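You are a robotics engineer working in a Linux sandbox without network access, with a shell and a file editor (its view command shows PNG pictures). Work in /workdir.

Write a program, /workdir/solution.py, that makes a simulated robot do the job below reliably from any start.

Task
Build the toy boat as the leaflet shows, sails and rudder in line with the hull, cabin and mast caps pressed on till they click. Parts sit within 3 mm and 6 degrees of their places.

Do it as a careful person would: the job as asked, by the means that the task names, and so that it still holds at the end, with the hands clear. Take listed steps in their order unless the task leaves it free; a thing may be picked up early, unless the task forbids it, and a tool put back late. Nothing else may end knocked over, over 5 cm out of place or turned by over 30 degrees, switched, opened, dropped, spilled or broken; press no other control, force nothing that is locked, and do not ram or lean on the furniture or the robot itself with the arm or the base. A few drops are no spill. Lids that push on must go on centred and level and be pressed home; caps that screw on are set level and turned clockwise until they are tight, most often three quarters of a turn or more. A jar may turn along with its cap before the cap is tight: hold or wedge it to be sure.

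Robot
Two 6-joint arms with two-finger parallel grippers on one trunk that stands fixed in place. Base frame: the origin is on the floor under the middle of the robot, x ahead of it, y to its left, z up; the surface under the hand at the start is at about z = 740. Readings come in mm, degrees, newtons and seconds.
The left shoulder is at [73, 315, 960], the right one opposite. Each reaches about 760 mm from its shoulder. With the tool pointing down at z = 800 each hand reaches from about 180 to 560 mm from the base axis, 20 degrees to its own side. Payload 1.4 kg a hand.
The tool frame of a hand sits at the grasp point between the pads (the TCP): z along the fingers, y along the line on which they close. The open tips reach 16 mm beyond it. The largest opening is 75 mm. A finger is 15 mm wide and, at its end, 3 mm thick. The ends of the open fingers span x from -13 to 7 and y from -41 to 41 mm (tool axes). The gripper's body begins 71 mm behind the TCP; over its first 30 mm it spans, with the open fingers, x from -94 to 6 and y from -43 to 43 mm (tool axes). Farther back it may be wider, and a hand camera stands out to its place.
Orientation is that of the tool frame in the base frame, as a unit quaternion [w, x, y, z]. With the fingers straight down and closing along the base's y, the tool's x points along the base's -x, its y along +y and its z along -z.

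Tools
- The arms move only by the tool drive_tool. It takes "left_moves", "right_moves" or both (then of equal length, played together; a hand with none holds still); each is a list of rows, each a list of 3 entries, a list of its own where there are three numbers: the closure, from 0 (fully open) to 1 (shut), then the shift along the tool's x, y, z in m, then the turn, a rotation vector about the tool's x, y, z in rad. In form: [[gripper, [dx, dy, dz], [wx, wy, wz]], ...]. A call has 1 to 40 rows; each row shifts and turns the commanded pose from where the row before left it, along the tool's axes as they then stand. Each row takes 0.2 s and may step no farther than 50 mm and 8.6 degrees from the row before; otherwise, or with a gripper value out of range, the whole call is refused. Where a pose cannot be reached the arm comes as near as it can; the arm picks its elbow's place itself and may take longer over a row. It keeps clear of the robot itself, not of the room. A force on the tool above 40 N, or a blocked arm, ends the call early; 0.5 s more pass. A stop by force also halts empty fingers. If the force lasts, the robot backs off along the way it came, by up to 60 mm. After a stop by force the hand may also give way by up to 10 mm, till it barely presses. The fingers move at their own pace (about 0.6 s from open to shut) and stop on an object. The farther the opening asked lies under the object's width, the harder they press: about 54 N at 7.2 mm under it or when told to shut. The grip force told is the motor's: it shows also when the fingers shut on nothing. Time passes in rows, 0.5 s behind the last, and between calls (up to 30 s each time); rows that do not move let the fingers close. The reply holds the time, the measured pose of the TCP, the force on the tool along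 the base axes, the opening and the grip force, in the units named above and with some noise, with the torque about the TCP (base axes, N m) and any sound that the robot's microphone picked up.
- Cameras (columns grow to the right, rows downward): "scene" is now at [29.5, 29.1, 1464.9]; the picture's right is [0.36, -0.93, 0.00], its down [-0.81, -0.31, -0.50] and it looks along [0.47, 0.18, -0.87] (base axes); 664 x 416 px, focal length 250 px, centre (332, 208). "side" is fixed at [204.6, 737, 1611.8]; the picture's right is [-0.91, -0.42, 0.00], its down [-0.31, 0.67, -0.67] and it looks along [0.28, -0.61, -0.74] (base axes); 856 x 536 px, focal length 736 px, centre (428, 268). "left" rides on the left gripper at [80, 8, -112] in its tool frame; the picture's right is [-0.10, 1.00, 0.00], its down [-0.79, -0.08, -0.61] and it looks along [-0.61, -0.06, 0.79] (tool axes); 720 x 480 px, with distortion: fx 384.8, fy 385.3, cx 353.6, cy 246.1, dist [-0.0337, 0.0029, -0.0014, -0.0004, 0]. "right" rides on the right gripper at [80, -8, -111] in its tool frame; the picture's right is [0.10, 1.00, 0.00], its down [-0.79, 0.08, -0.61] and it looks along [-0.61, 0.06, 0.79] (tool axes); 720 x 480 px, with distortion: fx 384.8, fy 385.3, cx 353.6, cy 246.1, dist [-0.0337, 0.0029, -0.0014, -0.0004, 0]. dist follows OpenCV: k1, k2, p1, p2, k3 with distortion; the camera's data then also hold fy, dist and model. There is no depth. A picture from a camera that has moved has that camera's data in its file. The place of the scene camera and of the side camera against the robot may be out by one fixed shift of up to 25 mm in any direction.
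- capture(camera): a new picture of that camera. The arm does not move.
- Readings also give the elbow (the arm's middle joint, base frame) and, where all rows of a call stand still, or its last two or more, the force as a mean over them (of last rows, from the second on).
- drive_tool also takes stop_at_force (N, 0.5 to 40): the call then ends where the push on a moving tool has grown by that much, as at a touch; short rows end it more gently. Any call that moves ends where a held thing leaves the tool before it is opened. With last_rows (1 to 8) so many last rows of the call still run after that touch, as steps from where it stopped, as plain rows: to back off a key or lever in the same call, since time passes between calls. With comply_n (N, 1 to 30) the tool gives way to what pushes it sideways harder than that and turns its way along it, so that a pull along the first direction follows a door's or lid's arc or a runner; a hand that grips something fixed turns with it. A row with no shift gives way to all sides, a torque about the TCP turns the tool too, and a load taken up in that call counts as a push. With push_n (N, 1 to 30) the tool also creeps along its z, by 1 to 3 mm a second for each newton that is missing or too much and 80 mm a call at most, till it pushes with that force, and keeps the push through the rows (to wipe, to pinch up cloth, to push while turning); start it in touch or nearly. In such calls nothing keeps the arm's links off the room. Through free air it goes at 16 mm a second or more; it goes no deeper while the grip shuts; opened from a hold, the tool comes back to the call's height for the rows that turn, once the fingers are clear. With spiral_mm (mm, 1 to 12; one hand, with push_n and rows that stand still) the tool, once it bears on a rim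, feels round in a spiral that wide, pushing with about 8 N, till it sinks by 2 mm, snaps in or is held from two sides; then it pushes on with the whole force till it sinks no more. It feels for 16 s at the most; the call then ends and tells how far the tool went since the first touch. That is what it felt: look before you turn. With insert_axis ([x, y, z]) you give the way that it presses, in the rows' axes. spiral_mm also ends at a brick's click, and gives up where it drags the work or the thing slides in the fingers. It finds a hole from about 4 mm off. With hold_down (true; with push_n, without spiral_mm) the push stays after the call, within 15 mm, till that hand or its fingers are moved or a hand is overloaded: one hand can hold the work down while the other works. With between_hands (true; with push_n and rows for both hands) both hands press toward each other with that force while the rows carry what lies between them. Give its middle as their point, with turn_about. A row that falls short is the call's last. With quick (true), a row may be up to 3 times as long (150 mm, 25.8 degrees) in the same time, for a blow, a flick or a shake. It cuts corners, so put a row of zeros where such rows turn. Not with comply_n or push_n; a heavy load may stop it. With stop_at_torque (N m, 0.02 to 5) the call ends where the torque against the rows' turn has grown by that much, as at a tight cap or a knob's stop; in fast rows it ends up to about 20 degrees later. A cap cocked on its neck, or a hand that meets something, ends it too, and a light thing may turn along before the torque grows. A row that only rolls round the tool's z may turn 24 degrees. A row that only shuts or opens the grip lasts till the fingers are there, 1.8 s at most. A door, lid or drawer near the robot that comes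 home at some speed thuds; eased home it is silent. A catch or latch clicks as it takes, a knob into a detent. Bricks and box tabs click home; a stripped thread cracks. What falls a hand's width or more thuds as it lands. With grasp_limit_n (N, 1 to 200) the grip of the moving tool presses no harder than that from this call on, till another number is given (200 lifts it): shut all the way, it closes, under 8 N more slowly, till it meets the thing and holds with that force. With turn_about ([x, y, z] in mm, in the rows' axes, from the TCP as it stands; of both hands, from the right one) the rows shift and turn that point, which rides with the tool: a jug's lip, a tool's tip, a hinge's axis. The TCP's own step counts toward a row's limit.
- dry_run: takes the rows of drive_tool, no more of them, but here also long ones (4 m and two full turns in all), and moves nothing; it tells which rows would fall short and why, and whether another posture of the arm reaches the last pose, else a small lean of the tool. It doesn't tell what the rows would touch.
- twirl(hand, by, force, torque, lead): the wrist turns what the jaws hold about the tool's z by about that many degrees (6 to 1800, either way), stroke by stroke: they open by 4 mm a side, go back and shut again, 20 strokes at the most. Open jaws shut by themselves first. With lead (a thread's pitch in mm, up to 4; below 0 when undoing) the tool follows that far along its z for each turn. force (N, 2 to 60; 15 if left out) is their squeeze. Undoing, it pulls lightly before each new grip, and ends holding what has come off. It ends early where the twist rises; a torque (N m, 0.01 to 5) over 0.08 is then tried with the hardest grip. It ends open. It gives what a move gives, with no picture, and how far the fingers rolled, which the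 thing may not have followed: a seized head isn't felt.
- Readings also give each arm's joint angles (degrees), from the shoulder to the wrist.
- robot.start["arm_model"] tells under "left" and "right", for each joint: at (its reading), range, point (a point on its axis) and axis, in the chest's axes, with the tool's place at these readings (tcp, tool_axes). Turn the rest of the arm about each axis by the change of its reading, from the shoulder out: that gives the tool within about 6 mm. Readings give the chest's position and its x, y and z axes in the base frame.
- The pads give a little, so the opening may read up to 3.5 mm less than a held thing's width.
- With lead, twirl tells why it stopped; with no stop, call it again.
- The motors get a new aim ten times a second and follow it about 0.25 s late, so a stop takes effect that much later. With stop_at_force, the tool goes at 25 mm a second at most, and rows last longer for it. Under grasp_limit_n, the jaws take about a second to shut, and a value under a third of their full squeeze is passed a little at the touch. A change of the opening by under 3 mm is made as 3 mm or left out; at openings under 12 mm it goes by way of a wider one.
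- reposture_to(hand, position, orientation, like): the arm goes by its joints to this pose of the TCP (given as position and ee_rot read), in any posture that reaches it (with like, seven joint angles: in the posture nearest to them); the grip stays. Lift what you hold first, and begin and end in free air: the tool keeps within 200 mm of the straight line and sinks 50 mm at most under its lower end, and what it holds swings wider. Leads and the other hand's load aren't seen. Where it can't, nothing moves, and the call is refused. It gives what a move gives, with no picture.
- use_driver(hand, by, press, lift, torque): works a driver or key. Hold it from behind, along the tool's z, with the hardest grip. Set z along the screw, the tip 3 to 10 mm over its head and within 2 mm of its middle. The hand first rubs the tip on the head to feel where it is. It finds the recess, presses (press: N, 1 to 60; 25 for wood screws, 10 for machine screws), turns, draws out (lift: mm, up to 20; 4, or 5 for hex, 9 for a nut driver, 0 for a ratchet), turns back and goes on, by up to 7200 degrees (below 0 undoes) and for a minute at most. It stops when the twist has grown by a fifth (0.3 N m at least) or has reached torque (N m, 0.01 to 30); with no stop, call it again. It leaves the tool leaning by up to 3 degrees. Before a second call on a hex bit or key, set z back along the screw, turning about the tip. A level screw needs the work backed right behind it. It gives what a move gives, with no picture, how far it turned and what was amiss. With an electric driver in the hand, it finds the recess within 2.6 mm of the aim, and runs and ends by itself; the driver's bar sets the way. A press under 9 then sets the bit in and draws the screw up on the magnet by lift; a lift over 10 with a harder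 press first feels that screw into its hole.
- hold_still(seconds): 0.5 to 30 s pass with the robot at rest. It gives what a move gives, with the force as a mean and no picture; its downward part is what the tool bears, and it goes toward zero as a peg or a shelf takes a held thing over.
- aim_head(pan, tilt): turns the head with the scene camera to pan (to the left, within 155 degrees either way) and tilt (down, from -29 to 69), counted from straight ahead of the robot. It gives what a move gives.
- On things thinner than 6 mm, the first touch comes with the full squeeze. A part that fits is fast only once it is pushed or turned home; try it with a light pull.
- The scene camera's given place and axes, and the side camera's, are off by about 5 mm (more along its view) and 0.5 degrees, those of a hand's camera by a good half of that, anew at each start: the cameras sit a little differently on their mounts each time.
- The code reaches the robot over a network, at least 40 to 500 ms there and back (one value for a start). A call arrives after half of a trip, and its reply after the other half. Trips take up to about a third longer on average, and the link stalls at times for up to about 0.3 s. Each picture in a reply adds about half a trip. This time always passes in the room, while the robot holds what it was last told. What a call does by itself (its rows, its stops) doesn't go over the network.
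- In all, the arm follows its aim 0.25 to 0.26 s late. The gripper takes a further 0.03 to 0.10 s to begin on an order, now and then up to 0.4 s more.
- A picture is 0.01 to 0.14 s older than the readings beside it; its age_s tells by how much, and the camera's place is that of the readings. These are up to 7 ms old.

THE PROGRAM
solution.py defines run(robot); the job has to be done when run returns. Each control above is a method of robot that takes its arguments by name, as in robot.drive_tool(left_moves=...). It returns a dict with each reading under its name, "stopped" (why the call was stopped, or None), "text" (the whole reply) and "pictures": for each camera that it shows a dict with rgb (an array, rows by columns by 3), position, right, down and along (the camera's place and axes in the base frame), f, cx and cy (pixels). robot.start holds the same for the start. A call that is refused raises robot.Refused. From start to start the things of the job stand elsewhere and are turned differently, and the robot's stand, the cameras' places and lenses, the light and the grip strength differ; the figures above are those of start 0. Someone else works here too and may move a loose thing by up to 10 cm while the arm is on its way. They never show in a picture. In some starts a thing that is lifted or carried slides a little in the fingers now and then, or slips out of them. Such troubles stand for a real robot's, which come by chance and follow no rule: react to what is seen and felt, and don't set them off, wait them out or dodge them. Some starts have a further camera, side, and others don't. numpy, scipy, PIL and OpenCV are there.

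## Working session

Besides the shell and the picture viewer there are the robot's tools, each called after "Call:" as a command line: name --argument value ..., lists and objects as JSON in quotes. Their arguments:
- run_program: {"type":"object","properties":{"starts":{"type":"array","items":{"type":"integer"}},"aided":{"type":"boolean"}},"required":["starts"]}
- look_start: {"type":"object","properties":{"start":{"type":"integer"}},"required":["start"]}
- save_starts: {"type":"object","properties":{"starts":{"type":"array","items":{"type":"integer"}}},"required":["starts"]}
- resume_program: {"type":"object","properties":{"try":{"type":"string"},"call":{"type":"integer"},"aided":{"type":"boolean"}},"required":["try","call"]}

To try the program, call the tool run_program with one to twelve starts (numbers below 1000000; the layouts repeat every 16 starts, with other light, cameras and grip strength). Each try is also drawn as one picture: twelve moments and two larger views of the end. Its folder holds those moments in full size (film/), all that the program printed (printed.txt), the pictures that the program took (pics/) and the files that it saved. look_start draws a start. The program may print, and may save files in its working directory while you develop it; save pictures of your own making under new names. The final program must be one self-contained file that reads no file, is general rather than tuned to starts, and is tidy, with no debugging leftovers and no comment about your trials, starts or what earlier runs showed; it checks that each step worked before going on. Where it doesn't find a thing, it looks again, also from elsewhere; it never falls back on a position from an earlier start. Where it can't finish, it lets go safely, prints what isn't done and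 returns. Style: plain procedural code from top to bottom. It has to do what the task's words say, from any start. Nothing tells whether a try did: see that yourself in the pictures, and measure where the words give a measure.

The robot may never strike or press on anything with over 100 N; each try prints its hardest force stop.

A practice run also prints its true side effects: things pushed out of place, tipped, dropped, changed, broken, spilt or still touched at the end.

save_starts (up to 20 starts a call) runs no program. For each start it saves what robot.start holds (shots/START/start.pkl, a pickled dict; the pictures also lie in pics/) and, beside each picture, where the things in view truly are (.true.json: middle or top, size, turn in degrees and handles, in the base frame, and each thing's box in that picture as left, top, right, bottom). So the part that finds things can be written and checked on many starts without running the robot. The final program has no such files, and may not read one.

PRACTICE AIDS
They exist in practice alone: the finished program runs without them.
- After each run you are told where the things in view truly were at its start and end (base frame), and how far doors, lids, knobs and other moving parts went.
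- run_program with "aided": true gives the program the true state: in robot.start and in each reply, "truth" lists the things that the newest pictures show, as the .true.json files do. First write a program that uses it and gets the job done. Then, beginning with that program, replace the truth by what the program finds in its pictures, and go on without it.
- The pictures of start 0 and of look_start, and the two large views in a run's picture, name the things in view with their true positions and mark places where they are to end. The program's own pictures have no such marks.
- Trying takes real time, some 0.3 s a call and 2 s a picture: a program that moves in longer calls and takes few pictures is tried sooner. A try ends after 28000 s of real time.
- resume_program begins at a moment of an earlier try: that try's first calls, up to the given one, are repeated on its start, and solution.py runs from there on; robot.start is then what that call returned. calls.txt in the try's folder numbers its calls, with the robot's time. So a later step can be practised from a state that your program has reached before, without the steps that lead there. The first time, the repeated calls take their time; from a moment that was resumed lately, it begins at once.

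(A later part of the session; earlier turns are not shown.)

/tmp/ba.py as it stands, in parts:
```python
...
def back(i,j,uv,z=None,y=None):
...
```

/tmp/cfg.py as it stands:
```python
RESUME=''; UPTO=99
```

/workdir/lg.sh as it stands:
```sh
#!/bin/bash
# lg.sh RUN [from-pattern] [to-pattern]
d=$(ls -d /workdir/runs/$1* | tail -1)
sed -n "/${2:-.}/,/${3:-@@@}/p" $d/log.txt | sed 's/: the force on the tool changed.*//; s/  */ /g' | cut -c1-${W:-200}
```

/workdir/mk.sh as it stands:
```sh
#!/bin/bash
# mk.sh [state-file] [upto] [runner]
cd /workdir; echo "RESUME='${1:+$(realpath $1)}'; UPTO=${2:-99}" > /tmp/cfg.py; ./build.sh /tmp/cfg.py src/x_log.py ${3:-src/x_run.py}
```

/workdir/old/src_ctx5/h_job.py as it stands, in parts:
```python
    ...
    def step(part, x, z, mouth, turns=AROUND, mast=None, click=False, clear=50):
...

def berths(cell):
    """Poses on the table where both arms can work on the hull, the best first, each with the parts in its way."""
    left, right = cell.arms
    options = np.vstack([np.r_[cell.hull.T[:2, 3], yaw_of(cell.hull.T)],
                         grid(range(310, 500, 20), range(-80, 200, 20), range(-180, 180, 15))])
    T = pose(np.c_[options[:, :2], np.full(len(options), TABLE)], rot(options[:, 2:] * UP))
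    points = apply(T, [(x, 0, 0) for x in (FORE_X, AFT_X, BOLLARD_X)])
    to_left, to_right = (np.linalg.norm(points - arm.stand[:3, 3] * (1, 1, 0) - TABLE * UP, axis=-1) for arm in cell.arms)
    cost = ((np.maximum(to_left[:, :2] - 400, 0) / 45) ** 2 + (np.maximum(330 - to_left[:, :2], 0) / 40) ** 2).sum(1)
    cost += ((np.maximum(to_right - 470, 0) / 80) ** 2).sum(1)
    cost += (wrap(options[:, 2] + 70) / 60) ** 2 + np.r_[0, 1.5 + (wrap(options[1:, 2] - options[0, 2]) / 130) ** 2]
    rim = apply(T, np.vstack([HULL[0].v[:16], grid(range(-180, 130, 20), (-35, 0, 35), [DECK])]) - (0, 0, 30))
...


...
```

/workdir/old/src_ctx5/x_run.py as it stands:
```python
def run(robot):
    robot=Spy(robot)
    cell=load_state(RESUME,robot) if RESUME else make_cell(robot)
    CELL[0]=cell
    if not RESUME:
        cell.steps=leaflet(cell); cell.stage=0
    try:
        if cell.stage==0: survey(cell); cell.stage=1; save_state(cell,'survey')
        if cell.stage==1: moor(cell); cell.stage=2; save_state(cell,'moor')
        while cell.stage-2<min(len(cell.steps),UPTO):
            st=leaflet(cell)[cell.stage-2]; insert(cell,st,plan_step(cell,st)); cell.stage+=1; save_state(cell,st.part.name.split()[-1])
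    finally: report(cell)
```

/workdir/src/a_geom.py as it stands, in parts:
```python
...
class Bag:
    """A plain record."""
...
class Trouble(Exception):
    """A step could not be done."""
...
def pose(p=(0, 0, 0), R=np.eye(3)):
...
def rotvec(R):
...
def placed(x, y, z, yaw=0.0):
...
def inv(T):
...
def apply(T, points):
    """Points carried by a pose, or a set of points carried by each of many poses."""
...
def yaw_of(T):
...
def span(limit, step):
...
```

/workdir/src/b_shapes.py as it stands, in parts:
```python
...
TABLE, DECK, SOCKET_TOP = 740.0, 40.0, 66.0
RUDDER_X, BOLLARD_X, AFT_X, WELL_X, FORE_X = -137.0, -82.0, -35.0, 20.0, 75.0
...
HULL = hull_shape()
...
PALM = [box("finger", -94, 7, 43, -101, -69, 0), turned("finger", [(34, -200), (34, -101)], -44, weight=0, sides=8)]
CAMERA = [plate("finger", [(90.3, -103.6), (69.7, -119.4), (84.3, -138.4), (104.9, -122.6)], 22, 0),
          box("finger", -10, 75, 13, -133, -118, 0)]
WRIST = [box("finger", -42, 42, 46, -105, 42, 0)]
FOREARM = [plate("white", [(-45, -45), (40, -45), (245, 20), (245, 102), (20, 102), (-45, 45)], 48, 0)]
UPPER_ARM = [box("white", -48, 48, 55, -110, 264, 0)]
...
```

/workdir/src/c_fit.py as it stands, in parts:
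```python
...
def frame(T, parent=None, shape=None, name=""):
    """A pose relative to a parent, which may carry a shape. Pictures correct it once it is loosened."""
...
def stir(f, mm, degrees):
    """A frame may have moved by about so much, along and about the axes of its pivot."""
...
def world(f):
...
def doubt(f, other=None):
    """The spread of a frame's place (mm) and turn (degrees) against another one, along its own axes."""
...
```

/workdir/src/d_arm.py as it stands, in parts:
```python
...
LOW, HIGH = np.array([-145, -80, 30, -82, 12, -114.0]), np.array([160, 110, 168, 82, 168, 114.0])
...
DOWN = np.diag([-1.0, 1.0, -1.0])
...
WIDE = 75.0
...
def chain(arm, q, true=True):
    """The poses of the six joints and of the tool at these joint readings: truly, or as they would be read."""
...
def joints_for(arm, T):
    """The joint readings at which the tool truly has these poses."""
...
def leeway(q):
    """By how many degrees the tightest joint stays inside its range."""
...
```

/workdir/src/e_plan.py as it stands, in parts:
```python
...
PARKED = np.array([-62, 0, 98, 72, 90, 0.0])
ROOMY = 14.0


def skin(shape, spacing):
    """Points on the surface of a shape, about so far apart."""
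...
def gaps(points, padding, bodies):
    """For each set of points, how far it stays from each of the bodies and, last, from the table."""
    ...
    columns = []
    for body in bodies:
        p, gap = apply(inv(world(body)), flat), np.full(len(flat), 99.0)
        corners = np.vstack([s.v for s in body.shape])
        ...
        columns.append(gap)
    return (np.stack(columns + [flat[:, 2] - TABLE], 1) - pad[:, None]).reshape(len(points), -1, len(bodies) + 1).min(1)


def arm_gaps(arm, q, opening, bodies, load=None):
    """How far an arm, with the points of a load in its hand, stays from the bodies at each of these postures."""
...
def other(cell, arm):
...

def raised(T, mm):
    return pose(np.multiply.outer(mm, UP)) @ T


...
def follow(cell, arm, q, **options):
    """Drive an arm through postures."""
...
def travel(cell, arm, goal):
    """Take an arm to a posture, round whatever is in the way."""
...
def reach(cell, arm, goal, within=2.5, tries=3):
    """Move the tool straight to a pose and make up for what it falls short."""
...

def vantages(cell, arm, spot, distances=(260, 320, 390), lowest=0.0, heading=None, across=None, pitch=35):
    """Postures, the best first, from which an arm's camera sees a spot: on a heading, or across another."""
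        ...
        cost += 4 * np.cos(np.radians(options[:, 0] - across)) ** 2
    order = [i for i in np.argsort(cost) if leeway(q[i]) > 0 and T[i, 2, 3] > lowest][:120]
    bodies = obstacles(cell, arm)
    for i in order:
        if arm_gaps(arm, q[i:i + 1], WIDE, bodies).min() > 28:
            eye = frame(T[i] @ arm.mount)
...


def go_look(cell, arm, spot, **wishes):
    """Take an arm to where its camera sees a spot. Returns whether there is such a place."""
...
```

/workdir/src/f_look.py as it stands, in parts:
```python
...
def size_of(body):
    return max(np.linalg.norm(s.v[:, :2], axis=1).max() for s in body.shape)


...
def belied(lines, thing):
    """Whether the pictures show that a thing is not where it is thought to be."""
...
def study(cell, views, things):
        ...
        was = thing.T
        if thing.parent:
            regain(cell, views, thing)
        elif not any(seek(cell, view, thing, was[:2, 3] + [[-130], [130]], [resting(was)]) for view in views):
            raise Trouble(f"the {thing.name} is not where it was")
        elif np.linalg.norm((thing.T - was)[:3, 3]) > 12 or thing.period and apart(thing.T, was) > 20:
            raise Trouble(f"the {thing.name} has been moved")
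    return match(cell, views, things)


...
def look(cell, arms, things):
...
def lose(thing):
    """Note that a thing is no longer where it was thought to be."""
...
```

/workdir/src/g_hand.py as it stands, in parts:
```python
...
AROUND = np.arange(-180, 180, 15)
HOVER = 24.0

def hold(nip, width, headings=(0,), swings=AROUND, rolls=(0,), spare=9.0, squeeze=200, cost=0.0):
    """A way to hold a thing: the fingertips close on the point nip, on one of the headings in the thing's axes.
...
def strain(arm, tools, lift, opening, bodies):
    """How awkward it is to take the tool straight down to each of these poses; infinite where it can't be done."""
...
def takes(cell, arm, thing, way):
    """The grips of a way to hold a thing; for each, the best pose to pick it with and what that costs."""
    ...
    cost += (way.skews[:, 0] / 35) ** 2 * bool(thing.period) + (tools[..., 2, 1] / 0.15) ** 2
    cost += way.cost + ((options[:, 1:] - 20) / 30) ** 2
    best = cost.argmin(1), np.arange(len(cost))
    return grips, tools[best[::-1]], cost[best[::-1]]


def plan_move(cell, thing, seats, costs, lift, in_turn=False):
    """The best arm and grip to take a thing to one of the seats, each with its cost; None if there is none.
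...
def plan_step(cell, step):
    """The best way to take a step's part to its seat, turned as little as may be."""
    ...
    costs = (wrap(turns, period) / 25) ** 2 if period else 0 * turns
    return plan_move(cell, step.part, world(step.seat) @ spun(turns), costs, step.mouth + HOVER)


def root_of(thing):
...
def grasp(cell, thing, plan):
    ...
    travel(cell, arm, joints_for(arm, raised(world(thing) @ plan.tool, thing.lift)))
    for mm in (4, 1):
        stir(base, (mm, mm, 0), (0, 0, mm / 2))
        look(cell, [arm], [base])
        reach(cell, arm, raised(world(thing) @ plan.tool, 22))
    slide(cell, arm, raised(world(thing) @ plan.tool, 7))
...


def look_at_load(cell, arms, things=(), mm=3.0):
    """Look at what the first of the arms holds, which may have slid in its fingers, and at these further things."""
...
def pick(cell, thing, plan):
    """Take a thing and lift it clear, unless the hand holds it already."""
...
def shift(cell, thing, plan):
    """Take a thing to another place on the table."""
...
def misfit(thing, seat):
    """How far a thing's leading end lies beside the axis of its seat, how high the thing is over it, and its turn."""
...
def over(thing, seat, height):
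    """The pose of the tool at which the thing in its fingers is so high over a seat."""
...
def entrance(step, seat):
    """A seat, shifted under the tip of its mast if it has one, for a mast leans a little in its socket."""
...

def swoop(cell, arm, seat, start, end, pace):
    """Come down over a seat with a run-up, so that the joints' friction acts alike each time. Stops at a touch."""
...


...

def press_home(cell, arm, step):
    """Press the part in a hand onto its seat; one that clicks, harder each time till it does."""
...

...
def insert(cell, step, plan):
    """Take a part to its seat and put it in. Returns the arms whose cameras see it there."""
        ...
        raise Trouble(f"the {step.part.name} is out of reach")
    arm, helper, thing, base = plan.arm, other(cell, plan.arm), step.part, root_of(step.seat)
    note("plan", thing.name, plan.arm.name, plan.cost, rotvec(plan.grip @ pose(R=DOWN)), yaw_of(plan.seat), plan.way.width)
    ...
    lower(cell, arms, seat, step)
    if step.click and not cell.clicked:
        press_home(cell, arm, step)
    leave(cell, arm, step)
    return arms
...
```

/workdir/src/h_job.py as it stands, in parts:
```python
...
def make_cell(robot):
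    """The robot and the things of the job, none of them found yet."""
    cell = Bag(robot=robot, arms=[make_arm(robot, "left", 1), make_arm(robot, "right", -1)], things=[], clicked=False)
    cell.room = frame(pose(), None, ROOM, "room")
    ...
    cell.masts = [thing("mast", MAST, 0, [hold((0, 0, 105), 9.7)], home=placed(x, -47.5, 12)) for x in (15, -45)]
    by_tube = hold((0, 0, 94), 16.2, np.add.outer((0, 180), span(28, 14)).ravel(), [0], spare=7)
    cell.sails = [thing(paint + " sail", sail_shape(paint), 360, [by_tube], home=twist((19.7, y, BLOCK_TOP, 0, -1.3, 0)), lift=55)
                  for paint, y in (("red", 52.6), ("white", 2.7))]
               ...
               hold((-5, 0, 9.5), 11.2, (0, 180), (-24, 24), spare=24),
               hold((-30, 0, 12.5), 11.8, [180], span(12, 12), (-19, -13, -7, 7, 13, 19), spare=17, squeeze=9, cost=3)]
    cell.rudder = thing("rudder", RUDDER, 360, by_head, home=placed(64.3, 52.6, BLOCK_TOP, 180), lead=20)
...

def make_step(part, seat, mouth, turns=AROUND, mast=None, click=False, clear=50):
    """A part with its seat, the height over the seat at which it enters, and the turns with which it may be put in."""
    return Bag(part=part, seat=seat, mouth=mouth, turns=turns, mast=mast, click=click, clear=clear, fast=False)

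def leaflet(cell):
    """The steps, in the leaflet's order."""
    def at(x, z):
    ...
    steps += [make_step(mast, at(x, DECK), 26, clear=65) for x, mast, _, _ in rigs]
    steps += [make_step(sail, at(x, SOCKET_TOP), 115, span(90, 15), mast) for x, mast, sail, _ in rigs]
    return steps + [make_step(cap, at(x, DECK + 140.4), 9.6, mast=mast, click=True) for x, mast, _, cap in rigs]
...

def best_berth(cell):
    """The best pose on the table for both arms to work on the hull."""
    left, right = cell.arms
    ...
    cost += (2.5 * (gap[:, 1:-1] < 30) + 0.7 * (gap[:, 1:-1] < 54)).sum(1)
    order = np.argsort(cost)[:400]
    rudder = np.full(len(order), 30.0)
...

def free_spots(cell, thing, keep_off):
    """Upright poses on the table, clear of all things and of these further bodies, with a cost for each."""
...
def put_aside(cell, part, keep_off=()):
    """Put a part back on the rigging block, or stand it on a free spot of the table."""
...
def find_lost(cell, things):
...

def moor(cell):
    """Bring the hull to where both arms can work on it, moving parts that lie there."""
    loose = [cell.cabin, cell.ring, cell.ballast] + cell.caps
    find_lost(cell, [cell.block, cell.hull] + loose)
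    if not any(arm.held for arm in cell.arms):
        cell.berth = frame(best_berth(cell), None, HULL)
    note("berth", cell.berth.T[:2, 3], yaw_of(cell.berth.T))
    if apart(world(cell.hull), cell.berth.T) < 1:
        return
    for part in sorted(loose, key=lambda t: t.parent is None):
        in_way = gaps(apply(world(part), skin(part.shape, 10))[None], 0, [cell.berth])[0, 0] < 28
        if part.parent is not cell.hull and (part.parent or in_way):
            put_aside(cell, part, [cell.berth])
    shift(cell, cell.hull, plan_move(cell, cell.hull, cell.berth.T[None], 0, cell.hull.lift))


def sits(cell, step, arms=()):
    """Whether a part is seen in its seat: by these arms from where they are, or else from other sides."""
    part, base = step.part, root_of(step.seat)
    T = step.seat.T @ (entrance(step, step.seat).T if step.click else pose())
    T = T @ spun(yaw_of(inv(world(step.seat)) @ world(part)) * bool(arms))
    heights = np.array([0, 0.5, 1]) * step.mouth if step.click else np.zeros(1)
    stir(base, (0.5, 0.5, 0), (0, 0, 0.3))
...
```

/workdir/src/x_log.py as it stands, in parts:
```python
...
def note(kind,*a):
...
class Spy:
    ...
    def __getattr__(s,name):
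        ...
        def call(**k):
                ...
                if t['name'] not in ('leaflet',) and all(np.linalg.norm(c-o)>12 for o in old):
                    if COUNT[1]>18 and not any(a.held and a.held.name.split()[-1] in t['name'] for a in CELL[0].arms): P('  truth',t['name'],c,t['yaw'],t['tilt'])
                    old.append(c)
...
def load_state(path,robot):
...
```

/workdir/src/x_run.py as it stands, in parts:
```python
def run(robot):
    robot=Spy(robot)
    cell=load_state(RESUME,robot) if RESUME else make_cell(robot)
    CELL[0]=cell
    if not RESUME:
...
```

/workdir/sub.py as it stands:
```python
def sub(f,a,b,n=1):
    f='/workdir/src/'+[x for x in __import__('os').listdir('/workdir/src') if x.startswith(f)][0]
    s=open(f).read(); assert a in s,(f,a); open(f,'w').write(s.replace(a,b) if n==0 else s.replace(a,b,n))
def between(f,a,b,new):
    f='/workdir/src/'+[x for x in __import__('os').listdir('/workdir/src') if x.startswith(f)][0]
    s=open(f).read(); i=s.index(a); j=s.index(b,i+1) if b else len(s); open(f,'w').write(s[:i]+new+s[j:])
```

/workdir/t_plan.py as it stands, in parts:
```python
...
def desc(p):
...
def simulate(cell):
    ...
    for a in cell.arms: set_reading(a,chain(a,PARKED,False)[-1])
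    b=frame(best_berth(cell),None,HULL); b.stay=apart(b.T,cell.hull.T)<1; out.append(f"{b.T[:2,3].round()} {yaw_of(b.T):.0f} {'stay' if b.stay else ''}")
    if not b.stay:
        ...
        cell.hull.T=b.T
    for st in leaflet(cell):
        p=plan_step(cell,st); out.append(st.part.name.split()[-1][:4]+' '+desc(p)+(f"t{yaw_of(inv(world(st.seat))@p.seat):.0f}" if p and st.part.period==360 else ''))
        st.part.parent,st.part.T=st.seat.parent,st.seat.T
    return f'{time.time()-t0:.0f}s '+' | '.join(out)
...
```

View /workdir/view/a.png

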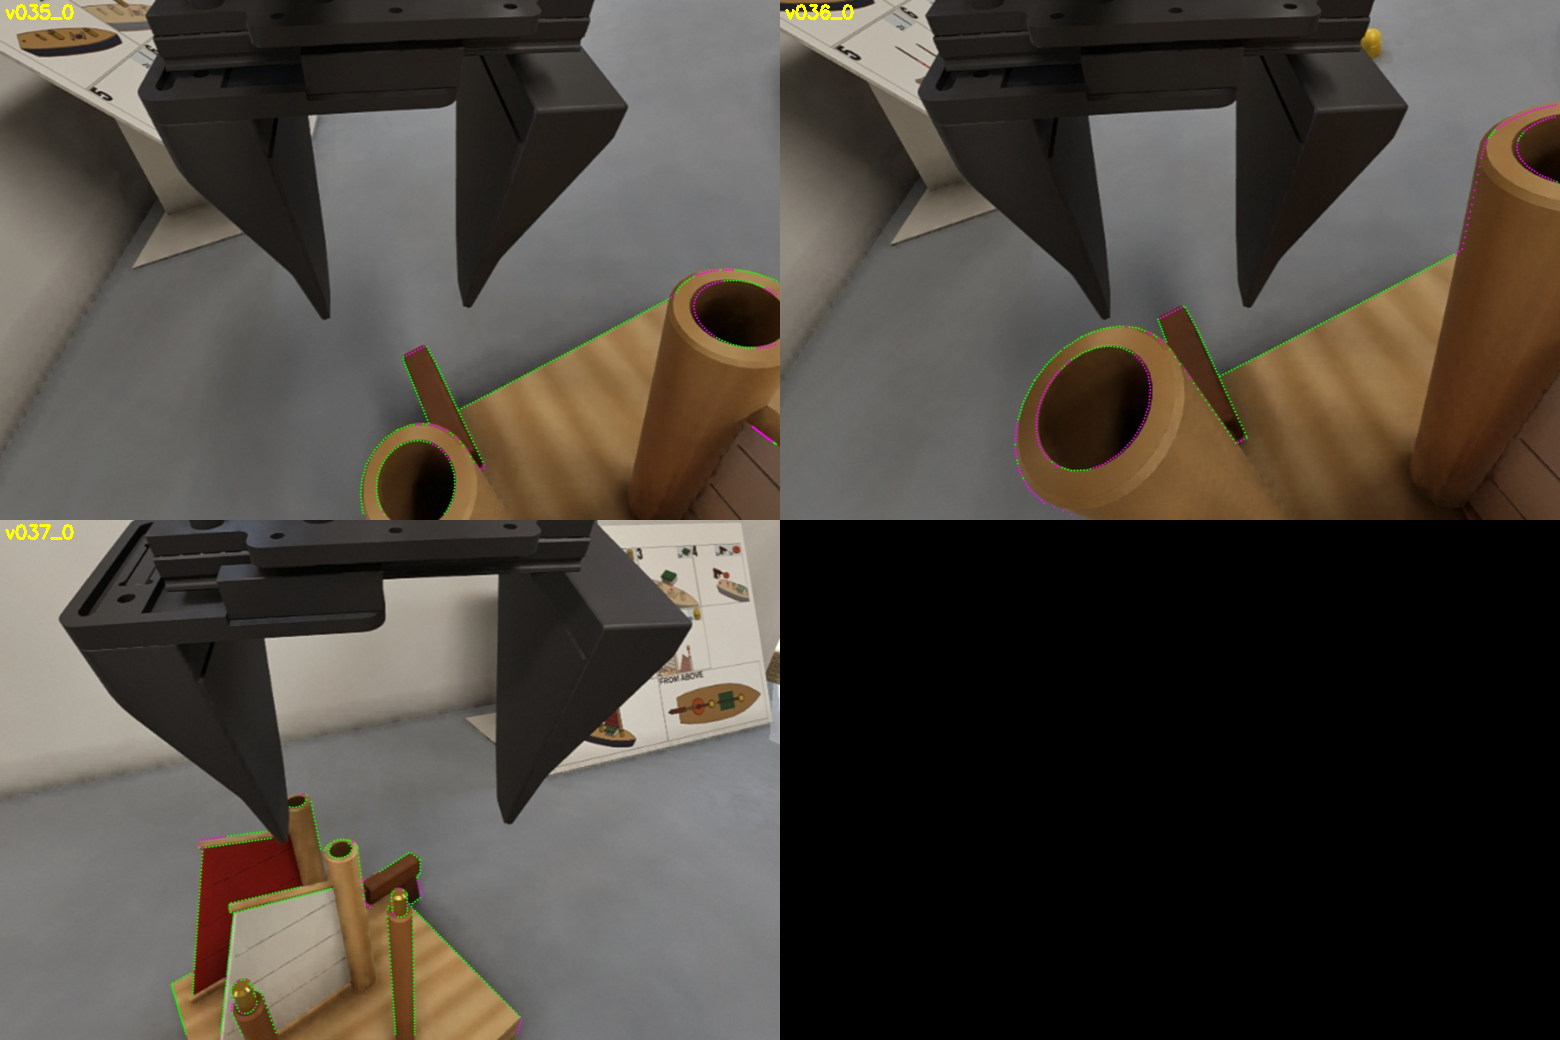

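```bash
cd /workdir && cat > /tmp/e.py <<'P'
import sys; sys.path.insert(0,'/workdir')
from sub import *
# margins for the other arm
between('e_','''        p, gap = apply(inv(world(body)), flat)''','''    return (np.stack(columns''','''        margin = ARM_MARGIN * (body.name in ("finger", "palm", "limb"))
        p, gap, near = apply(inv(world(body)), flat), np.full(len(flat), 99.0 + margin), 55 + margin
        corners = np.vstack([s.v for s in body.shape])
        close = np.flatnonzero(((p > corners.min(0) - near) & (p < corners.max(0) + near)).all(1))
        for s in body.shape if len(close) else ():
            rough = np.maximum(s.v.min(0) - p[close], p[close] - s.v.max(0)).max(1)
            k = rough < np.minimum(gap[close], near)
            exact = np.maximum(rough[k], (p[close[k]] @ s.normal.T - s.reach).max(1))
            gap[close[k]] = np.minimum(gap[close[k]], exact)
        columns.append(gap - margin)
''')
sub('e_','ROOMY = 14.0\n','ROOMY, ARM_MARGIN = 14.0, 28.0\n')
sub('e_','across=None, pitch=35):','across=None, pitch=35, avoid=()):')
sub('e_','if arm_gaps(arm, q[i:i + 1], WIDE, bodies).min() > 28:','if arm_gaps(arm, q[i:i + 1], WIDE, bodies + list(avoid)).min() > 26:')
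sub('e_','leeway(q[i]) > 0 and T[i, 2, 3] > lowest][:120]','leeway(q[i]) > 0 and T[i, 2, 3] > lowest][:200]')
sub('e_','def raised(','''def ghost(arm, tool):
    """The bodies of an arm as they would stand with the tool at this pose."""
    poses = chain(arm, joints_for(arm, tool))
    shapes = (6, PALM + CAMERA + arm.fingers[0].shape + arm.fingers[1].shape), (3, WRIST), (2, FOREARM), (1, UPPER_ARM)
    return [frame(poses[link], None, shape, "limb") for link, shape in shapes]


def raised(''')
sub('f_','np.linalg.norm(s.v[:, :2], axis=1).max() for s in body.shape','np.linalg.norm(s.v, axis=1).max() for s in body.shape')
sub('g_','''    cost += way.cost + ((options[:, 1:] - 20) / 30) ** 2
''','''    foot = apply(inv(grips @ arm.mount), [(0, 0, -thing.lead - 4)])
    cost += way.cost + ((options[:, 1:] - 20) / 30) ** 2 + 2.5 * (np.abs(foot[..., 1]) > 0.6 * foot[..., 2])
''')
between('g_','def swoop(','def press_home(','''def watch(cell, arm, seat, step, eye):
    """Bring the other arm to where it sees the mouth of a seat across this eye's line of sight. Returns the arms that look."""
    helper, mouth = other(cell, arm), apply(world(seat), (0, 0, step.mouth - step.part.lead + 8))
    sight = np.degrees(np.arctan2(*(mouth - world(eye)[:3, 3])[1::-1]))
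    avoid = ghost(arm, over(step.part, seat, 0)) + ghost(arm, over(step.part, seat, step.clear))
    return [arm] + [helper] * go_look(cell, helper, mouth, across=sight, avoid=avoid)


def swoop(cell, arm, origin, seat, start, end, pace):
    """Come straight down over a seat, till a touch. With an origin, the hand first goes from there to the start.

    Returns the posture last aimed at, and whether the hand was held back.
    """
    heights = np.linspace(start, end, 2 + int((start - end) / pace))
    q = joints_for(arm, over(arm.held, seat, heights))
    if origin is not None:
        follow(cell, arm, np.linspace(origin, q[0], 4))
    stopped = follow(cell, arm, q, stop_at_force=7)["stopped"]
    height = misfit(arm.held, seat).height
    return q[np.abs(heights - height).argmin() if stopped else -1], bool(stopped) or height > end + 3


def lower(cell, arm, seat, step):
    """Take the part in a hand down into its seat by sight. Returns the arms that look on.

    Each correction is followed by a run-up, so that the joints' friction acts alike. A hand that bears on the rim
    is bent aside, so it is corrected from where it was aimed rather than from where it is.
    """
    thing, base, target = step.part, root_of(seat), step.mast or seat
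    arms = watch(cell, arm, seat, step, arm.eye)
    stir(base, (3, 3, 0), (0, 0, 1.5))
    look_at_load(cell, arms, [base])
    aim, stuck, misses, waited = arm.q, False, 0, 0
    for _ in range(36):
        off = misfit(thing, entrance(step, seat))
        if step.mouth - 2.5 < off.height < step.mouth + 8 and not stuck and doubt(thing, target)[:2].max() > 0.7:
            arms = watch(cell, arm, seat, step, other(cell, arm).eye) + arms[1:] * 0
            look(cell, arms, [thing, base])
        mouth = entrance(step, seat)
        mouth.T[:2, 3] += 0.25 * min(misses, 4) * (misses > 1) * np.array([np.cos(2.4 * misses), np.sin(2.4 * misses)])
        off = misfit(thing, mouth)
        note("off", off.aside, off.height - step.mouth, off.tilt, off.turn, stuck, doubt(thing, target)[:3])
        error = max(np.linalg.norm(off.aside), off.tilt / 2.5, abs(off.turn) / 2.5)
        if off.height < (step.mouth - 2.5 if step.click else 2.5):
            return arms
        if off.height < step.mouth - 2.5:
            aim, stuck = swoop(cell, arm, arm.q, seat, off.height + 6 * stuck, max(off.height - 45, -2), 3.5)
        elif not stuck and off.height < step.mouth + 8 and error < min(0.55 + 0.12 * waited, 1.3):
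            aim, stuck = swoop(cell, arm, None, mouth, off.height, step.mouth - 5, 1.5)
            misses, waited = misses + stuck, 0
        else:
            hover = step.mouth + 4 + step.guide * (stuck or error > 2 or off.height > step.mouth + 20)
            origin = aim + (arm.q - aim) * (0 if stuck else 0.7 if error < 1.5 else 1)
            aim, stuck = swoop(cell, arm, origin, mouth, hover + 10, hover, 2.0)
            waited += 1
        if step.mast:
            stir(step.mast, 0.1, np.array([1, 1, 0]) * (1.2 if stuck or off.height > step.mouth + 12 and misses else 0.35))
        stir(base, (0.4, 0.4, 0), (0, 0, 0.2))
        look_at_load(cell, arms, [base], 1.0 if stuck else 0.3)
    raise Trouble(f"the {thing.name} does not go in")


'''.replace(" + arms[1:] * 0",""))
between('g_','''    arm, helper, thing, base = plan.arm''','''    if step.click and not cell.clicked:
        press_home(cell, arm, step)
    leave''','''    arm, thing, base = plan.arm, step.part, root_of(step.seat)
    note("plan", thing.name, plan.arm.name, plan.cost, rotvec(plan.grip @ pose(R=DOWN)), yaw_of(plan.seat), plan.way.nip)
    seat = frame(inv(world(base)) @ plan.seat, base)
    pick(cell, thing, plan)
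    seat.T = inv(world(base)) @ (plan_step(cell, step) or Bag(seat=world(seat))).seat
    travel(cell, other(cell, arm), PARKED)
    travel(cell, arm, np.clip(joints_for(arm, over(thing, seat, step.mouth + step.guide + HOVER)), LOW, HIGH))
    cell.clicked = step.fast = False
    arms = lower(cell, arm, seat, step)
''')
sub('g_','costs, step.mouth + HOVER)','costs, step.mouth + step.guide + HOVER - 6)')
sub('g_','HOVER = 24.0','HOVER = 22.0')
sub('h_','def make_step(part, seat, mouth, turns=AROUND, mast=None, click=False, clear=50):','def make_step(part, seat, mouth, turns=AROUND, mast=None, guide=0, click=False, clear=50):')
sub('h_','mast=mast, click=click, clear','mast=mast, guide=guide, click=click, clear')
sub('h_','span(90, 15), mast) for','span(90, 15), mast, guide=9) for')
sub('h_','''    by_tube = hold((0, 0, 94), 16.2, np.add.outer((0, 180), span(28, 14)).ravel(), [0], spare=7)
''','''    by_tube = [hold((0, 0, 94), 16.2, np.add.outer((0, 180), span(28, 14)).ravel(), [0], spare=7),
               hold((0, 0, 72), 16.2, np.add.outer((0, 180), span(12, 12)).ravel(), [0], spare=7, cost=0.3)]
''')
sub('h_','360, [by_tube], home','360, by_tube, home')
sub('h_','span(12, 12), (-19, -13, -7, 7, 13, 19), spare=17, squeeze=9, cost=3)','span(21, 7), (-23, -18, -12, -6, 6, 12, 18, 23), spare=19, squeeze=25, cost=3)')
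# mooring
sub('h_','def best_berth(cell):\n    """The best pose on the table for both arms to work on the hull."""','def berths(cell):\n    """Poses on the table for both arms to work on the hull, with their costs: where it is, and the best for each heading."""')
between('h_','    order = np.argsort(cost)[:400]','def free_spots','''    order = np.r_[0, 1 + np.argsort(cost[1:].reshape(-1, 24), 0)[:25].T.ravel() * 24 + np.repeat(np.arange(24), 25)]
    T, cost, rudder = T[order], cost[order], np.full(len(order), 30.0 * (cell.rudder.parent is not cell.hull))
    for arm, way in ((a, w) for a in cell.arms for w in cell.rudder.holds if rudder.any()):
        grips, _, taking = takes(cell, arm, cell.rudder, way)
        for grip, price in zip(grips[np.isfinite(taking)], taking[np.isfinite(taking)]):
            rudder = np.minimum(rudder, price + strain(arm, T @ placed(RUDDER_X, 0, DECK) @ grip, 45, 0, None))
    best = np.r_[0, 1 + (cost + rudder)[1:].reshape(24, 25).argmin(1) + 25 * np.arange(24)]
    return T[best], (cost + rudder)[best]


''')
between('h_','def moor(','def sits(','''def moor(cell):
    """Bring the hull, in one move or more, to where both arms can work on it, and move parts that lie there."""
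    loose = [cell.cabin, cell.ring, cell.ballast] + cell.caps
    find_lost(cell, [cell.block, cell.hull] + loose)
    for _ in range(3):
        if not any(arm.held for arm in cell.arms):
            T, cost = berths(cell)
            plan = plan_move(cell, cell.hull, T[1:], cost[1:], cell.hull.lift)
            stay = cost[0] <= cost[1:].min() + cell.moved or plan is None or cost[0] < plan.cost
            cell.berth = frame(T[0] if stay else plan.seat, None, HULL)
            note("berth", cell.berth.T[:2, 3], yaw_of(cell.berth.T), cost[0], cost[1:].min(), plan and plan.cost, stay)
            if stay:
                return
        for part in sorted(loose, key=lambda t: t.parent is None):
            in_way = gaps(apply(world(part), skin(part.shape, 10))[None], 0, [cell.berth])[0, 0] < 28
            if part.parent is not cell.hull and (part.parent or in_way):
                put_aside(cell, part, [cell.berth])
        shift(cell, cell.hull, plan_move(cell, cell.hull, cell.berth.T[None], 0, cell.hull.lift))
        cell.moved = 2.0


''')
sub('h_','things=[], clicked=False)','things=[], clicked=False, moved=0.0)')
sub('x_run','''    cell=load_state(RESUME,robot) if RESUME else make_cell(robot)
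''','''    if RESUME: new=make_cell(Bag(start=pickle.load(open('/workdir/shots/0/start.pkl','rb')))); nsteps=leaflet(new)
    cell=load_state(RESUME,robot) if RESUME else make_cell(robot)
    if RESUME:
        for a,b in zip(cell.things,new.things): a.holds,a.rests,a.shape,a.lift=b.holds,b.rests,b.shape,b.lift
        for k,v in new.__dict__.items(): cell.__dict__.setdefault(k,v)
        for a,b in zip(cell.steps,nsteps): a.__dict__.update({k:v for k,v in b.__dict__.items() if k not in('part','seat','mast','fast')}); a.seat.T=b.seat.T
        for a in cell.arms:
            if a.held: a.way=min(a.held.holds,key=lambda w:np.linalg.norm(w.nip-a.way.nip)+abs(w.width-a.way.width))
''')
s=open('/workdir/t_plan.py').read()
i=s.index("    b=frame(best"); j=s.index("    for st in leaflet")
s=s[:i]+'''    for k in range(3):
        T,cost=berths(cell); p=plan_move(cell,cell.hull,T[1:],cost[1:],50)
        if cost[0]<=cost[1:].min()+2*(k>0) or p is None or cost[0]<p.cost: out.append(f'stay {cost[0]:.1f}/{cost[1:].min():.1f}'); break
        b=frame(p.seat,None,HULL); out.append(f"{b.T[:2,3].round()} {yaw_of(b.T):.0f} "+desc(p))
        for t in [t for t in [cell.cabin,cell.ring,cell.ballast]+cell.caps if gaps(apply(world(t),skin(t.shape,10))[None],0,[b])[0,0]<28]:
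            p=plan_move(cell,t,*free_spots(cell,t,[frame(b.T,None,HULL)]),t.lift); out.append('away '+t.name+' '+desc(p))
            if p: t.T=p.seat
        cell.hull.T=b.T
'''+s[j:]
s=s.replace("""else ''))
        st.part""","""else '')+('low' if p and p.way.nip[2]==72 else ''))
        st.part""")
open('/workdir/t_plan.py','w').write(s)
P
python /tmp/e.py; (python t_plan.py 0 1 2 3 4 5 6 7 > /tmp/a.txt 2>&1 & python t_plan.py 8 9 10 11 12 13 14 15 > /tmp/b.txt 2>&1; wait; cat /tmp/a.txt /tmp/b.txt)
```

```text
Still running in the background as job /tmp/bash_jobs.1000/06237a068e89 (pid 5282).
```

```bash
cd /workdir; cat /tmp/bash_jobs.1000/06237a068e89/rc /tmp/bash_jobs.1000/06237a068e89/stderr; cat /tmp/a.txt /tmp/b.txt; ps aux | grep t_plan | head
```

```text
0
0 81s [310.  60.] -105 L20/6.9 | stay 4.3/5.8 | ball R10/1.5 | cabi R10/1.1 | rudd L0/3.5t0 | ring L36/4.5 | mast L28/0.6 | mast L20/0.6 | sail L28/1.3t0 | sail L28/1.2t0 | cap L28/0.9 | cap L42/1.5
1 75s [310.  60.] -90 L20/5.0 | stay 2.5/4.0 | ball R42/3.8 | cabi L52/3.1 | rudd L0/2.7t0 | ring R10/2.3 | mast L28/0.6 | mast L20/0.6 | sail L28/1.5t0 | sail L28/1.2t0 | cap R28/0.9 | cap R36/1.1
2 61s [350.  80.] -60 R42/8.3 | stay 3.7/5.2 | ball L10/1.5 | cabi R20/1.2 | rudd L0/4.2t-24 | ring R0/2.2 | mast L28/0.6 | mast L28/0.6 | sail L42/13.4t-75 | sail L28/10.5t-75 | cap R28/0.8 | cap R28/0.9
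3 77s [310.  40.] -105 L20/6.5 | stay 3.1/4.6 | ball R10/1.6 | cabi L36/1.8 | rudd L0/3.5t0 | ring L10/1.9 | mast L28/0.6 | mast L28/0.6 | sail L28/7.2t-60 | sail L28/3.3t-30 | cap R20/0.8 | cap R28/1.0
4 60s [310.  60.] -90 L28/14.9 | away ballast R20/1.7 | stay 11.1/12.6 | ball R10/1.5 | cabi R20/1.1 | rudd L10/10.9r18t0 | ring R20/2.5 | mast L28/0.6 | mast L28/0.6 | sail L28/1.5t0 | sail L28/1.1t0 | cap R20/0.8 | cap R28/0.8
5 70s [310.   0.] -75 R20/6.6 | stay 4.3/5.8 | ball R10/1.5 | cabi R10/1.0 | rudd L0/3.9t-24 | ring R28/3.5 | mast L28/0.6 | mast L28/0.6 | sail L28/1.8t-0 | sail L28/1.4t-0 | cap R28/0.8 | cap L47/1.9
6 85s [350.  40.] -60 R20/11.1 | away ballast R20/2.8 | stay 4.2/4.2 | ball R10/1.5 | cabi R20/1.1 | rudd L28/4.2t-12 | ring R0/2.0 | mast L28/0.6 | mast L20/0.6 | sail L28/2.0t0 | sail L20/1.6t0 | cap R28/0.8 | cap R28/0.9
7 68s [310.  40.] -90 R20/4.7 | stay 2.4/3.9 | ball L20/1.8 | cabi R36/1.8 | rudd L0/2.9t-12 | ring R28/3.4 | mast L28/0.6 | mast L20/0.6 | sail L20/3.3t0 | sail L20/1.8t0 | cap R20/0.8 | cap R36/1.3
8 71s [310.  20.] -105 R60/13.2 | stay 7.1/8.5 | ball L20/1.8 | cabi R10/1.0 | rudd L10/6.6r12t0 | ring L0/1.9 | mast L28/0.6 | mast L28/0.6 | sail L28/1.2t0 | sail L28/1.1t0 | cap R20/0.8 | cap L20/0.9
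9 72s [310.   0.] -75 R28/9.8 | away mast cap R20/2.4 | stay 4.2/5.7 | ball L10/1.5 | cabi R20/1.0 | rudd L0/3.9t-24 | ring R0/2.4 | mast L20/0.6 | mast L20/0.6 | sail L28/1.6t-0 | sail L28/1.4t-0 | cap L47/1.9 | cap R20/0.8
10 74s [310.  60.] -90 L20/6.1 | stay 3.2/4.6 | ball L20/2.0 | cabi L52/2.9 | rudd L0/3.4t0 | ring L28/4.0 | mast L28/0.6 | mast L20/0.6 | sail L28/1.4t0 | sail L28/1.2t0 | cap L20/0.9 | cap L20/0.9
11 77s [310.  40.] -90 L20/7.4 | stay 5.3/6.8 | ball L10/1.5 | cabi R28/1.8 | rudd L0/6.6r6t0 | ring L20/2.6 | mast L28/0.6 | mast L28/0.6 | sail L42/4.3t0 | sail L28/1.3t0 | cap L28/0.8 | cap L28/0.9
12 60s [310.   0.] -75 L36/10.0 | away ballast R20/2.0 | stay 4.7/4.8 | ball R10/1.5 | cabi R28/1.4 | rudd L28/3.9t-0 | ring L0/1.8 | mast L28/0.6 | mast L28/0.6 | sail L36/17.2t-90 | sail L20/1.9t-0 | cap R20/0.8 | cap L28/0.8
13 82s [310.  40.] -105 L20/5.0 | stay 2.2/3.7 | ball L28/2.3 | cabi R20/1.0 | rudd L0/2.4t0 | ring R20/2.9 | mast L20/0.6 | mast L20/0.6 | sail L28/1.3t0 | sail L28/1.2t0 | cap R20/0.8 | cap R28/1.1
14 84s [330.   0.] -120 L28/5.5 | stay 3.0/4.4 | ball R10/1.5 | cabi R20/1.4 | rudd L0/2.3t0 | ring R42/5.3 | mast L20/0.6 | mast L20/0.6 | sail L28/1.6t0 | sail L28/1.7t15 | cap R20/0.8 | cap R28/0.8
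15 61s [310.  60.] -90 R36/6.0 | stay 2.6/4.1 | ball R28/2.3 | cabi R20/1.2 | rudd L0/2.8t0 | ring R10/2.2 | mast L28/0.6 | mast L20/0.6 | sail L28/1.7t0 | sail L28/1.2t0 | cap R28/0.9 | cap R28/0.9
agent     5317  0.0  0.0   4320  2616 ?        S    21:51   0:00 grep t_plan
```

```bash
cd /workdir && python - <<'P'
import sys; sys.path.insert(0,'/workdir')
from sub import *
sub('h_','''    by_tube = [hold((0, 0, 94), 16.2, np.add.outer((0, 180), span(28, 14)).ravel(), [0], spare=7),
               hold((0, 0, 72), 16.2, np.add.outer((0, 180), span(12, 12)).ravel(), [0], spare=7, cost=0.3)]
''','''    by_tube = [hold((0, 0, 94), 16.2, np.add.outer((0, 180), span(28, 14)).ravel(), [0], spare=7)]
''')
P
python -m cProfile -s tottime t_plan.py 13 | head -22; python -c "
import numpy; numpy.show_config()" | grep -i -A3 'blas' | head -8; echo $OMP_NUM_THREADS $OPENBLAS_NUM_THREADS
```

```text
13 23s [310.  40.] -105 L20/5.0 | stay 2.2/3.7 | ball L28/2.3 | cabi R20/1.0 | rudd L0/2.4t0 | ring R20/2.9 | mast L20/0.6 | mast L20/0.6 | sail L28/1.3t0 | sail L28/1.2t0 | cap R20/0.8 | cap R28/1.1
         840065 function calls (821425 primitive calls) in 23.372 seconds

   Ordered by: internal time

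   ncalls  tottime  percall  cumtime  percall filename:lineno(function)
    19148    9.335    0.000    9.335    0.000 {method 'reduce' of 'numpy.ufunc' objects}
      168    8.442    0.050   21.514    0.128 e_plan.py:25(gaps)
     2862    2.931    0.001    2.939    0.001 a_geom.py:50(apply)
      741    0.689    0.001    0.690    0.001 shape_base.py:380(stack)
      161    0.355    0.002   22.012    0.137 e_plan.py:43(arm_gaps)
    64/61    0.155    0.002    0.164    0.003 {built-in method _imp.create_dynamic}
     3018    0.114    0.000    0.125    0.000 numeric.py:324(full)
      718    0.098    0.000    0.098    0.000 {method 'read' of '_io.BufferedReader' objects}
     2397    0.078    0.000    0.151    0.000 _linalg.py:557(inv)
     2143    0.054    0.000    0.054    0.000 {method 'nonzero' of 'numpy.ndarray' objects}
      363    0.047    0.000    0.047    0.000 {built-in method marshal.loads}
      111    0.044    0.000    0.063    0.001 d_arm.py:66(solve)
     2549    0.033    0.000    0.050    0.000 shape_base.py:220(vstack)
      538    0.033    0.000    0.035    0.000 a_geom.py:33(rot)
       49    0.032    0.001    0.032    0.001 {built-in method builtins.compile}
      107    0.024    0.000   22.223    0.208 g_hand.py:21(strain)
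    "blas": {
      "name": "scipy-openblas",
      "found": true,
      "version": "0.3.30",
      "detection method": "pkgconfig",
      "openblas configuration": "OpenBLAS 0.3.30  USE64BITINT DYNAMIC_ARCH NO_AFFINITY Haswell MAX_THREADS=64",
numpy/__config__.py:155: UserWarning: Install `pyyaml` for better output
  warnings.warn("Install `pyyaml` for better output", stacklevel=1)
```

```bash
cd /workdir && python - <<'P'
import sys; sys.path.insert(0,'/workdir')
from sub import *
between('e_','''    flat, pad = points.reshape(-1, 3)''','def arm_gaps','''    flat, pad = np.ascontiguousarray(points.reshape(-1, 3).T), np.broadcast_to(padding, points.shape[1])
    table = np.full((len(points), len(bodies) + 1), 99.0)
    table[:, -1] = (points[..., 2] - pad).min(1) - TABLE
    for column, body in zip(table.T, bodies):
        T, margin = world(body), ARM_MARGIN * (body.name in ("finger", "palm", "limb"))
        corners, near = apply(T, np.vstack([s.v for s in body.shape])).T, 55 + margin
        close = np.flatnonzero(((flat > corners.min(1)[:, None] - near) & (flat < corners.max(1)[:, None] + near)).all(0))
        p, gap = T[:3, :3].T @ (flat[:, close] - T[:3, 3:]), np.full(len(close), 99.0 + margin)
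        for s in body.shape if len(close) else ():
            rough = np.maximum(s.v.min(0)[:, None] - p, p - s.v.max(0)[:, None]).max(0)
            k = np.flatnonzero(rough < np.minimum(gap, near))
            gap[k] = np.minimum(gap[k], np.maximum(rough[k], (s.normal @ p[:, k] - s.reach[:, None]).max(0)))
        np.minimum.at(column, close // len(pad), gap - margin - pad[close % len(pad)])
    return table


''')
P
export OPENBLAS_NUM_THREADS=1; python -m cProfile -s tottime t_plan.py 13 4 | head -14
```

```text
13 3s [310.  40.] -105 L20/4.9 | stay 2.2/3.7 | ball L28/2.2 | cabi R20/1.0 | rudd L0/2.3t0 | ring R20/2.8 | mast L20/0.6 | mast L20/0.6 | sail L28/1.3t0 | sail L28/1.2t0 | cap R20/0.8 | cap R28/1.1
4 3s [310.  60.] -90 L28/14.9 | away ballast R20/1.7 | stay 11.1/12.5 | ball R10/1.5 | cabi R20/1.0 | rudd L10/10.9r18t0 | ring R20/2.5 | mast L28/0.6 | mast L28/0.6 | sail L28/1.4t0 | sail L28/1.1t0 | cap R20/0.8 | cap R28/0.8
         1085141 function calls (1062364 primitive calls) in 7.062 seconds

   Ordered by: internal time

   ncalls  tottime  percall  cumtime  percall filename:lineno(function)
      331    3.904    0.012    5.373    0.016 e_plan.py:25(gaps)
    37681    0.646    0.000    0.646    0.000 {method 'reduce' of 'numpy.ufunc' objects}
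     5639    0.440    0.000    0.447    0.000 a_geom.py:50(apply)
     3954    0.334    0.000    0.334    0.000 {method 'at' of 'numpy.ufunc' objects}
     8655    0.154    0.000    0.154    0.000 {method 'nonzero' of 'numpy.ndarray' objects}
      316    0.109    0.000    5.915    0.019 e_plan.py:43(arm_gaps)
      185    0.070    0.000    0.097    0.001 d_arm.py:66(solve)
```

```bash
cd /workdir && ./mk.sh runs/017_start4/state_0105_cabin.pkl 3
```

```text
(no output)
```

Call:
resume_program --try "017_start4" --call 105 --aided true

```text
start 4: the program ran to its end; ended at 236 s after 32 calls; force stops 0; side effects: none; picture: runs/018_start4/film.png
truly, at the start (base frame, mm): boat hull middle [579.0, -14.0, 773.0], turned 7.0 degrees; ballast weight middle [334.0, -126.0, 756.0], turned -1.0 degrees; life ring middle [568.0, -459.0, 747.0], turned 172.0 degrees; rudder middle [606.0, 127.0, 769.0], turned 106.0 degrees; mast middle [478.0, 212.0, 827.0], turned -74.0 degrees; white sail middle [532.0, 204.0, 831.0], turned -74.0 degrees; mast middle [494.0, 154.0, 827.0], turned -74.0 degrees; red sail middle [580.0, 218.0, 831.0], turned -74.0 degrees; boat cabin middle [552.0, -189.0, 751.0], turned 0.0 degrees; mast cap middle [445.0, -159.0, 750.0], turned -64.0 degrees; mast cap middle [537.0, -360.0, 750.0], turned -171.0 degrees; rigging block middle [536.0, 182.0, 777.0], turned -74.0 degrees
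truly, at the end (base frame, mm): boat hull middle [316.0, 39.0, 773.0], turned -105.0 degrees; ballast weight middle [311.0, 20.0, 779.0], turned 101.0 degrees; life ring middle [568.0, -459.0, 747.0], turned 172.0 degrees; rudder middle [353.0, 178.0, 771.0], turned -105.0 degrees; mast middle [477.0, 211.0, 827.0], turned -74.0 degrees; white sail middle [525.0, 201.0, 831.0], turned -66.0 degrees; mast middle [493.0, 153.0, 827.0], turned -75.0 degrees; red sail middle [576.0, 216.0, 831.0], turned -71.0 degrees; boat cabin middle [311.0, 19.0, 791.0], turned 75.0 degrees; mast cap middle [445.0, -159.0, 750.0], turned -64.0 degrees; mast cap middle [537.0, -360.0, 750.0], turned -171.0 degrees; rigging block middle [534.0, 181.0, 777.0], turned -74.0 degrees
DONE 5 137
```

```bash
cd /workdir; ./lg.sh 018 | grep -v 'look v' | cut -c1-150 | head -70
```

```text
[106 95] truth boat hull [316. 39. 773.] -105.0 0
[106 95] truth ballast weight [311. 20. 779.] 101.0 0
[106 95] truth life ring [ 568. -459. 747.] 172.0 0
[106 95] truth rudder [606. 127. 769.] 106.0 2
[106 95] truth mast [478. 212. 827.] -74.0 0
[106 95] truth white sail [532. 204. 831.] -74.0 1
[106 95] truth mast [494. 154. 827.] -74.0 0
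[106 95] truth red sail [580. 218. 831.] -74.0 1
[106 95] truth boat cabin [311. 19. 791.] 75.0 0
[106 95] truth mast cap [ 445. -159. 750.] -64.0 0
[106 95] truth mast cap [ 537. -360. 750.] -171.0 0
[106 95] truth rigging block [536. 182. 777.] -74.0 0
[107 97] plan rudder left 11.0 [ 15.7 -0. 179.3] -105.1 [-30. 0. 12.5]
[114 104] at grip rudder [-0.4 0.4 -1.5 0.2 0.1 0. ]
[115 105] gripped 13.6 11.8
[118 109] in hand [-1.8 -0.1 0.5] 11.4 1.1
[122 124] in hand [-2.6 0.1 -1.5] 6.8 1.0
[122 124] off [-3.4 1.3] 24.4 4.6 0.1 False [0.3 0.4 0.3]
[126 128] off [ 0.1 -0.4] 2.0 0.5 0.6 False [0.3 0.3 0.3]
[129 131] off [ 0. -0.3] -4.4 0.7 0.5 False [0.3 0.3 0.3]
[131 134] says stopped in row 6 (left hand)
[133 136] off [ 0.5 -0.3] -19.6 0.2 -0.1 True [0.3 0.3 0.3]
[137 139] seen on rudder hull 171.0 0.94
[137 139] result rudder [ 0.3 -0.1] 0.5 0.3 0.1 False
[137 139] == state rudder
[137 139] hull True [309.3 39.2 740. ] -105.0 0.1 [1.8 1.8 0.2 0.1 0.1 0.3]
[137 139] rigging block True [530.7 182.8 739.9] -73.9 0.1 [2.1 2.1 0.2 0.1 0.1 0.3]
[137 139] ballast True [304.3 20.1 762.2] 60.1 0.2 [1.9 1.9 0.5 1. 1.1 0.3]
[137 139] cabin True [304.2 19.9 780.5] 74.7 0.2 [1.8 1.8 0.2 0.3 0.2 0.4]
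[137 139] life ring True [ 563.1 -458.5 740. ] 0.3 0.0 [2.4 2.1 0.2 0.1 0.1 7. ]
[137 139] mast cap True [ 441.7 -159.1 740. ] 1.5 0.0 [1.7 1.7 0.2 0.1 0.1 7.2]
[137 139] mast cap True [ 532.8 -360.5 740. ] 0.2 0.0 [2.1 1.9 0.2 0.1 0.1 7.8]
[137 139] mast True [489.1 155.1 751.6] -73.9 0.1 [2. 2.1 0.3 0.2 0.1 0.3]
[137 139] mast True [472.4 212.8 751.8] -73.9 0.1 [2. 2.3 0.3 0.2 0.2 0.3]
[137 139] red sail True [586.5 178.5 778.4] -73.9 1.3 [2.2 2.1 0.2 0.2 0.2 0.5]
[137 139] white sail True [538.8 165.1 778. ] -73.7 1.3 [2.1 2.1 0.2 0.2 0.1 0.4]
[137 139] rudder True [344.6 171.3 780.6] -104.9 0.2 [1.8 2.1 0.4 0.9 0.5 0.4]
[137 139] left [-7.4 2.5 1.8 0.1 -0.2 -0. ] [ 0. 0.3 0. -0.4 0.4 3.2] [-0.7 0.5 3. -0.3 0.1 -0.1] [0.3 0.4 0.4 0.2 0.2 0.2]
[137 139] right [-10.7 -0.2 1.3 -0.4 -0.5 -0.2] [-0.4 0.2 0.4 -1.3 -1.4 -0.3] [-0.5 0.2 -4. 0.2 0.1 -0.1] [0.3 0.4 0.4 0.2 0.1 0.2]
```

```bash
cd /workdir && python - <<'P'
import sys; sys.path.insert(0,'/workdir')
from sub import *
sub('g_','''    for mm in (4, 1):
        stir(base, (mm, mm, 0), (0, 0, mm / 2))
        look(cell, [arm], [base])
''','''    if thing.parent:
        stir(thing, 0.3, (0.5, 0.5, 4 * (thing.period == 360)))
    for mm in (4, 1):
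        stir(base, np.where(np.abs(base.T[2, :3]) > 0.9, 0, mm), np.where(np.abs(base.T[2, :3]) > 0.9, mm / 2, 0))
        if belied(look(cell, [arm], [base]), thing) and thing.parent and mm > 1:
            lose(thing)
            raise Trouble(f"the {thing.name} is not where it was")
''')
sub('x_log',"if COUNT[1]>18 and not","if len(old) and not")
P
./mk.sh runs/017_start11/state_0252_mast.pkl
```

```text
(no output)
```

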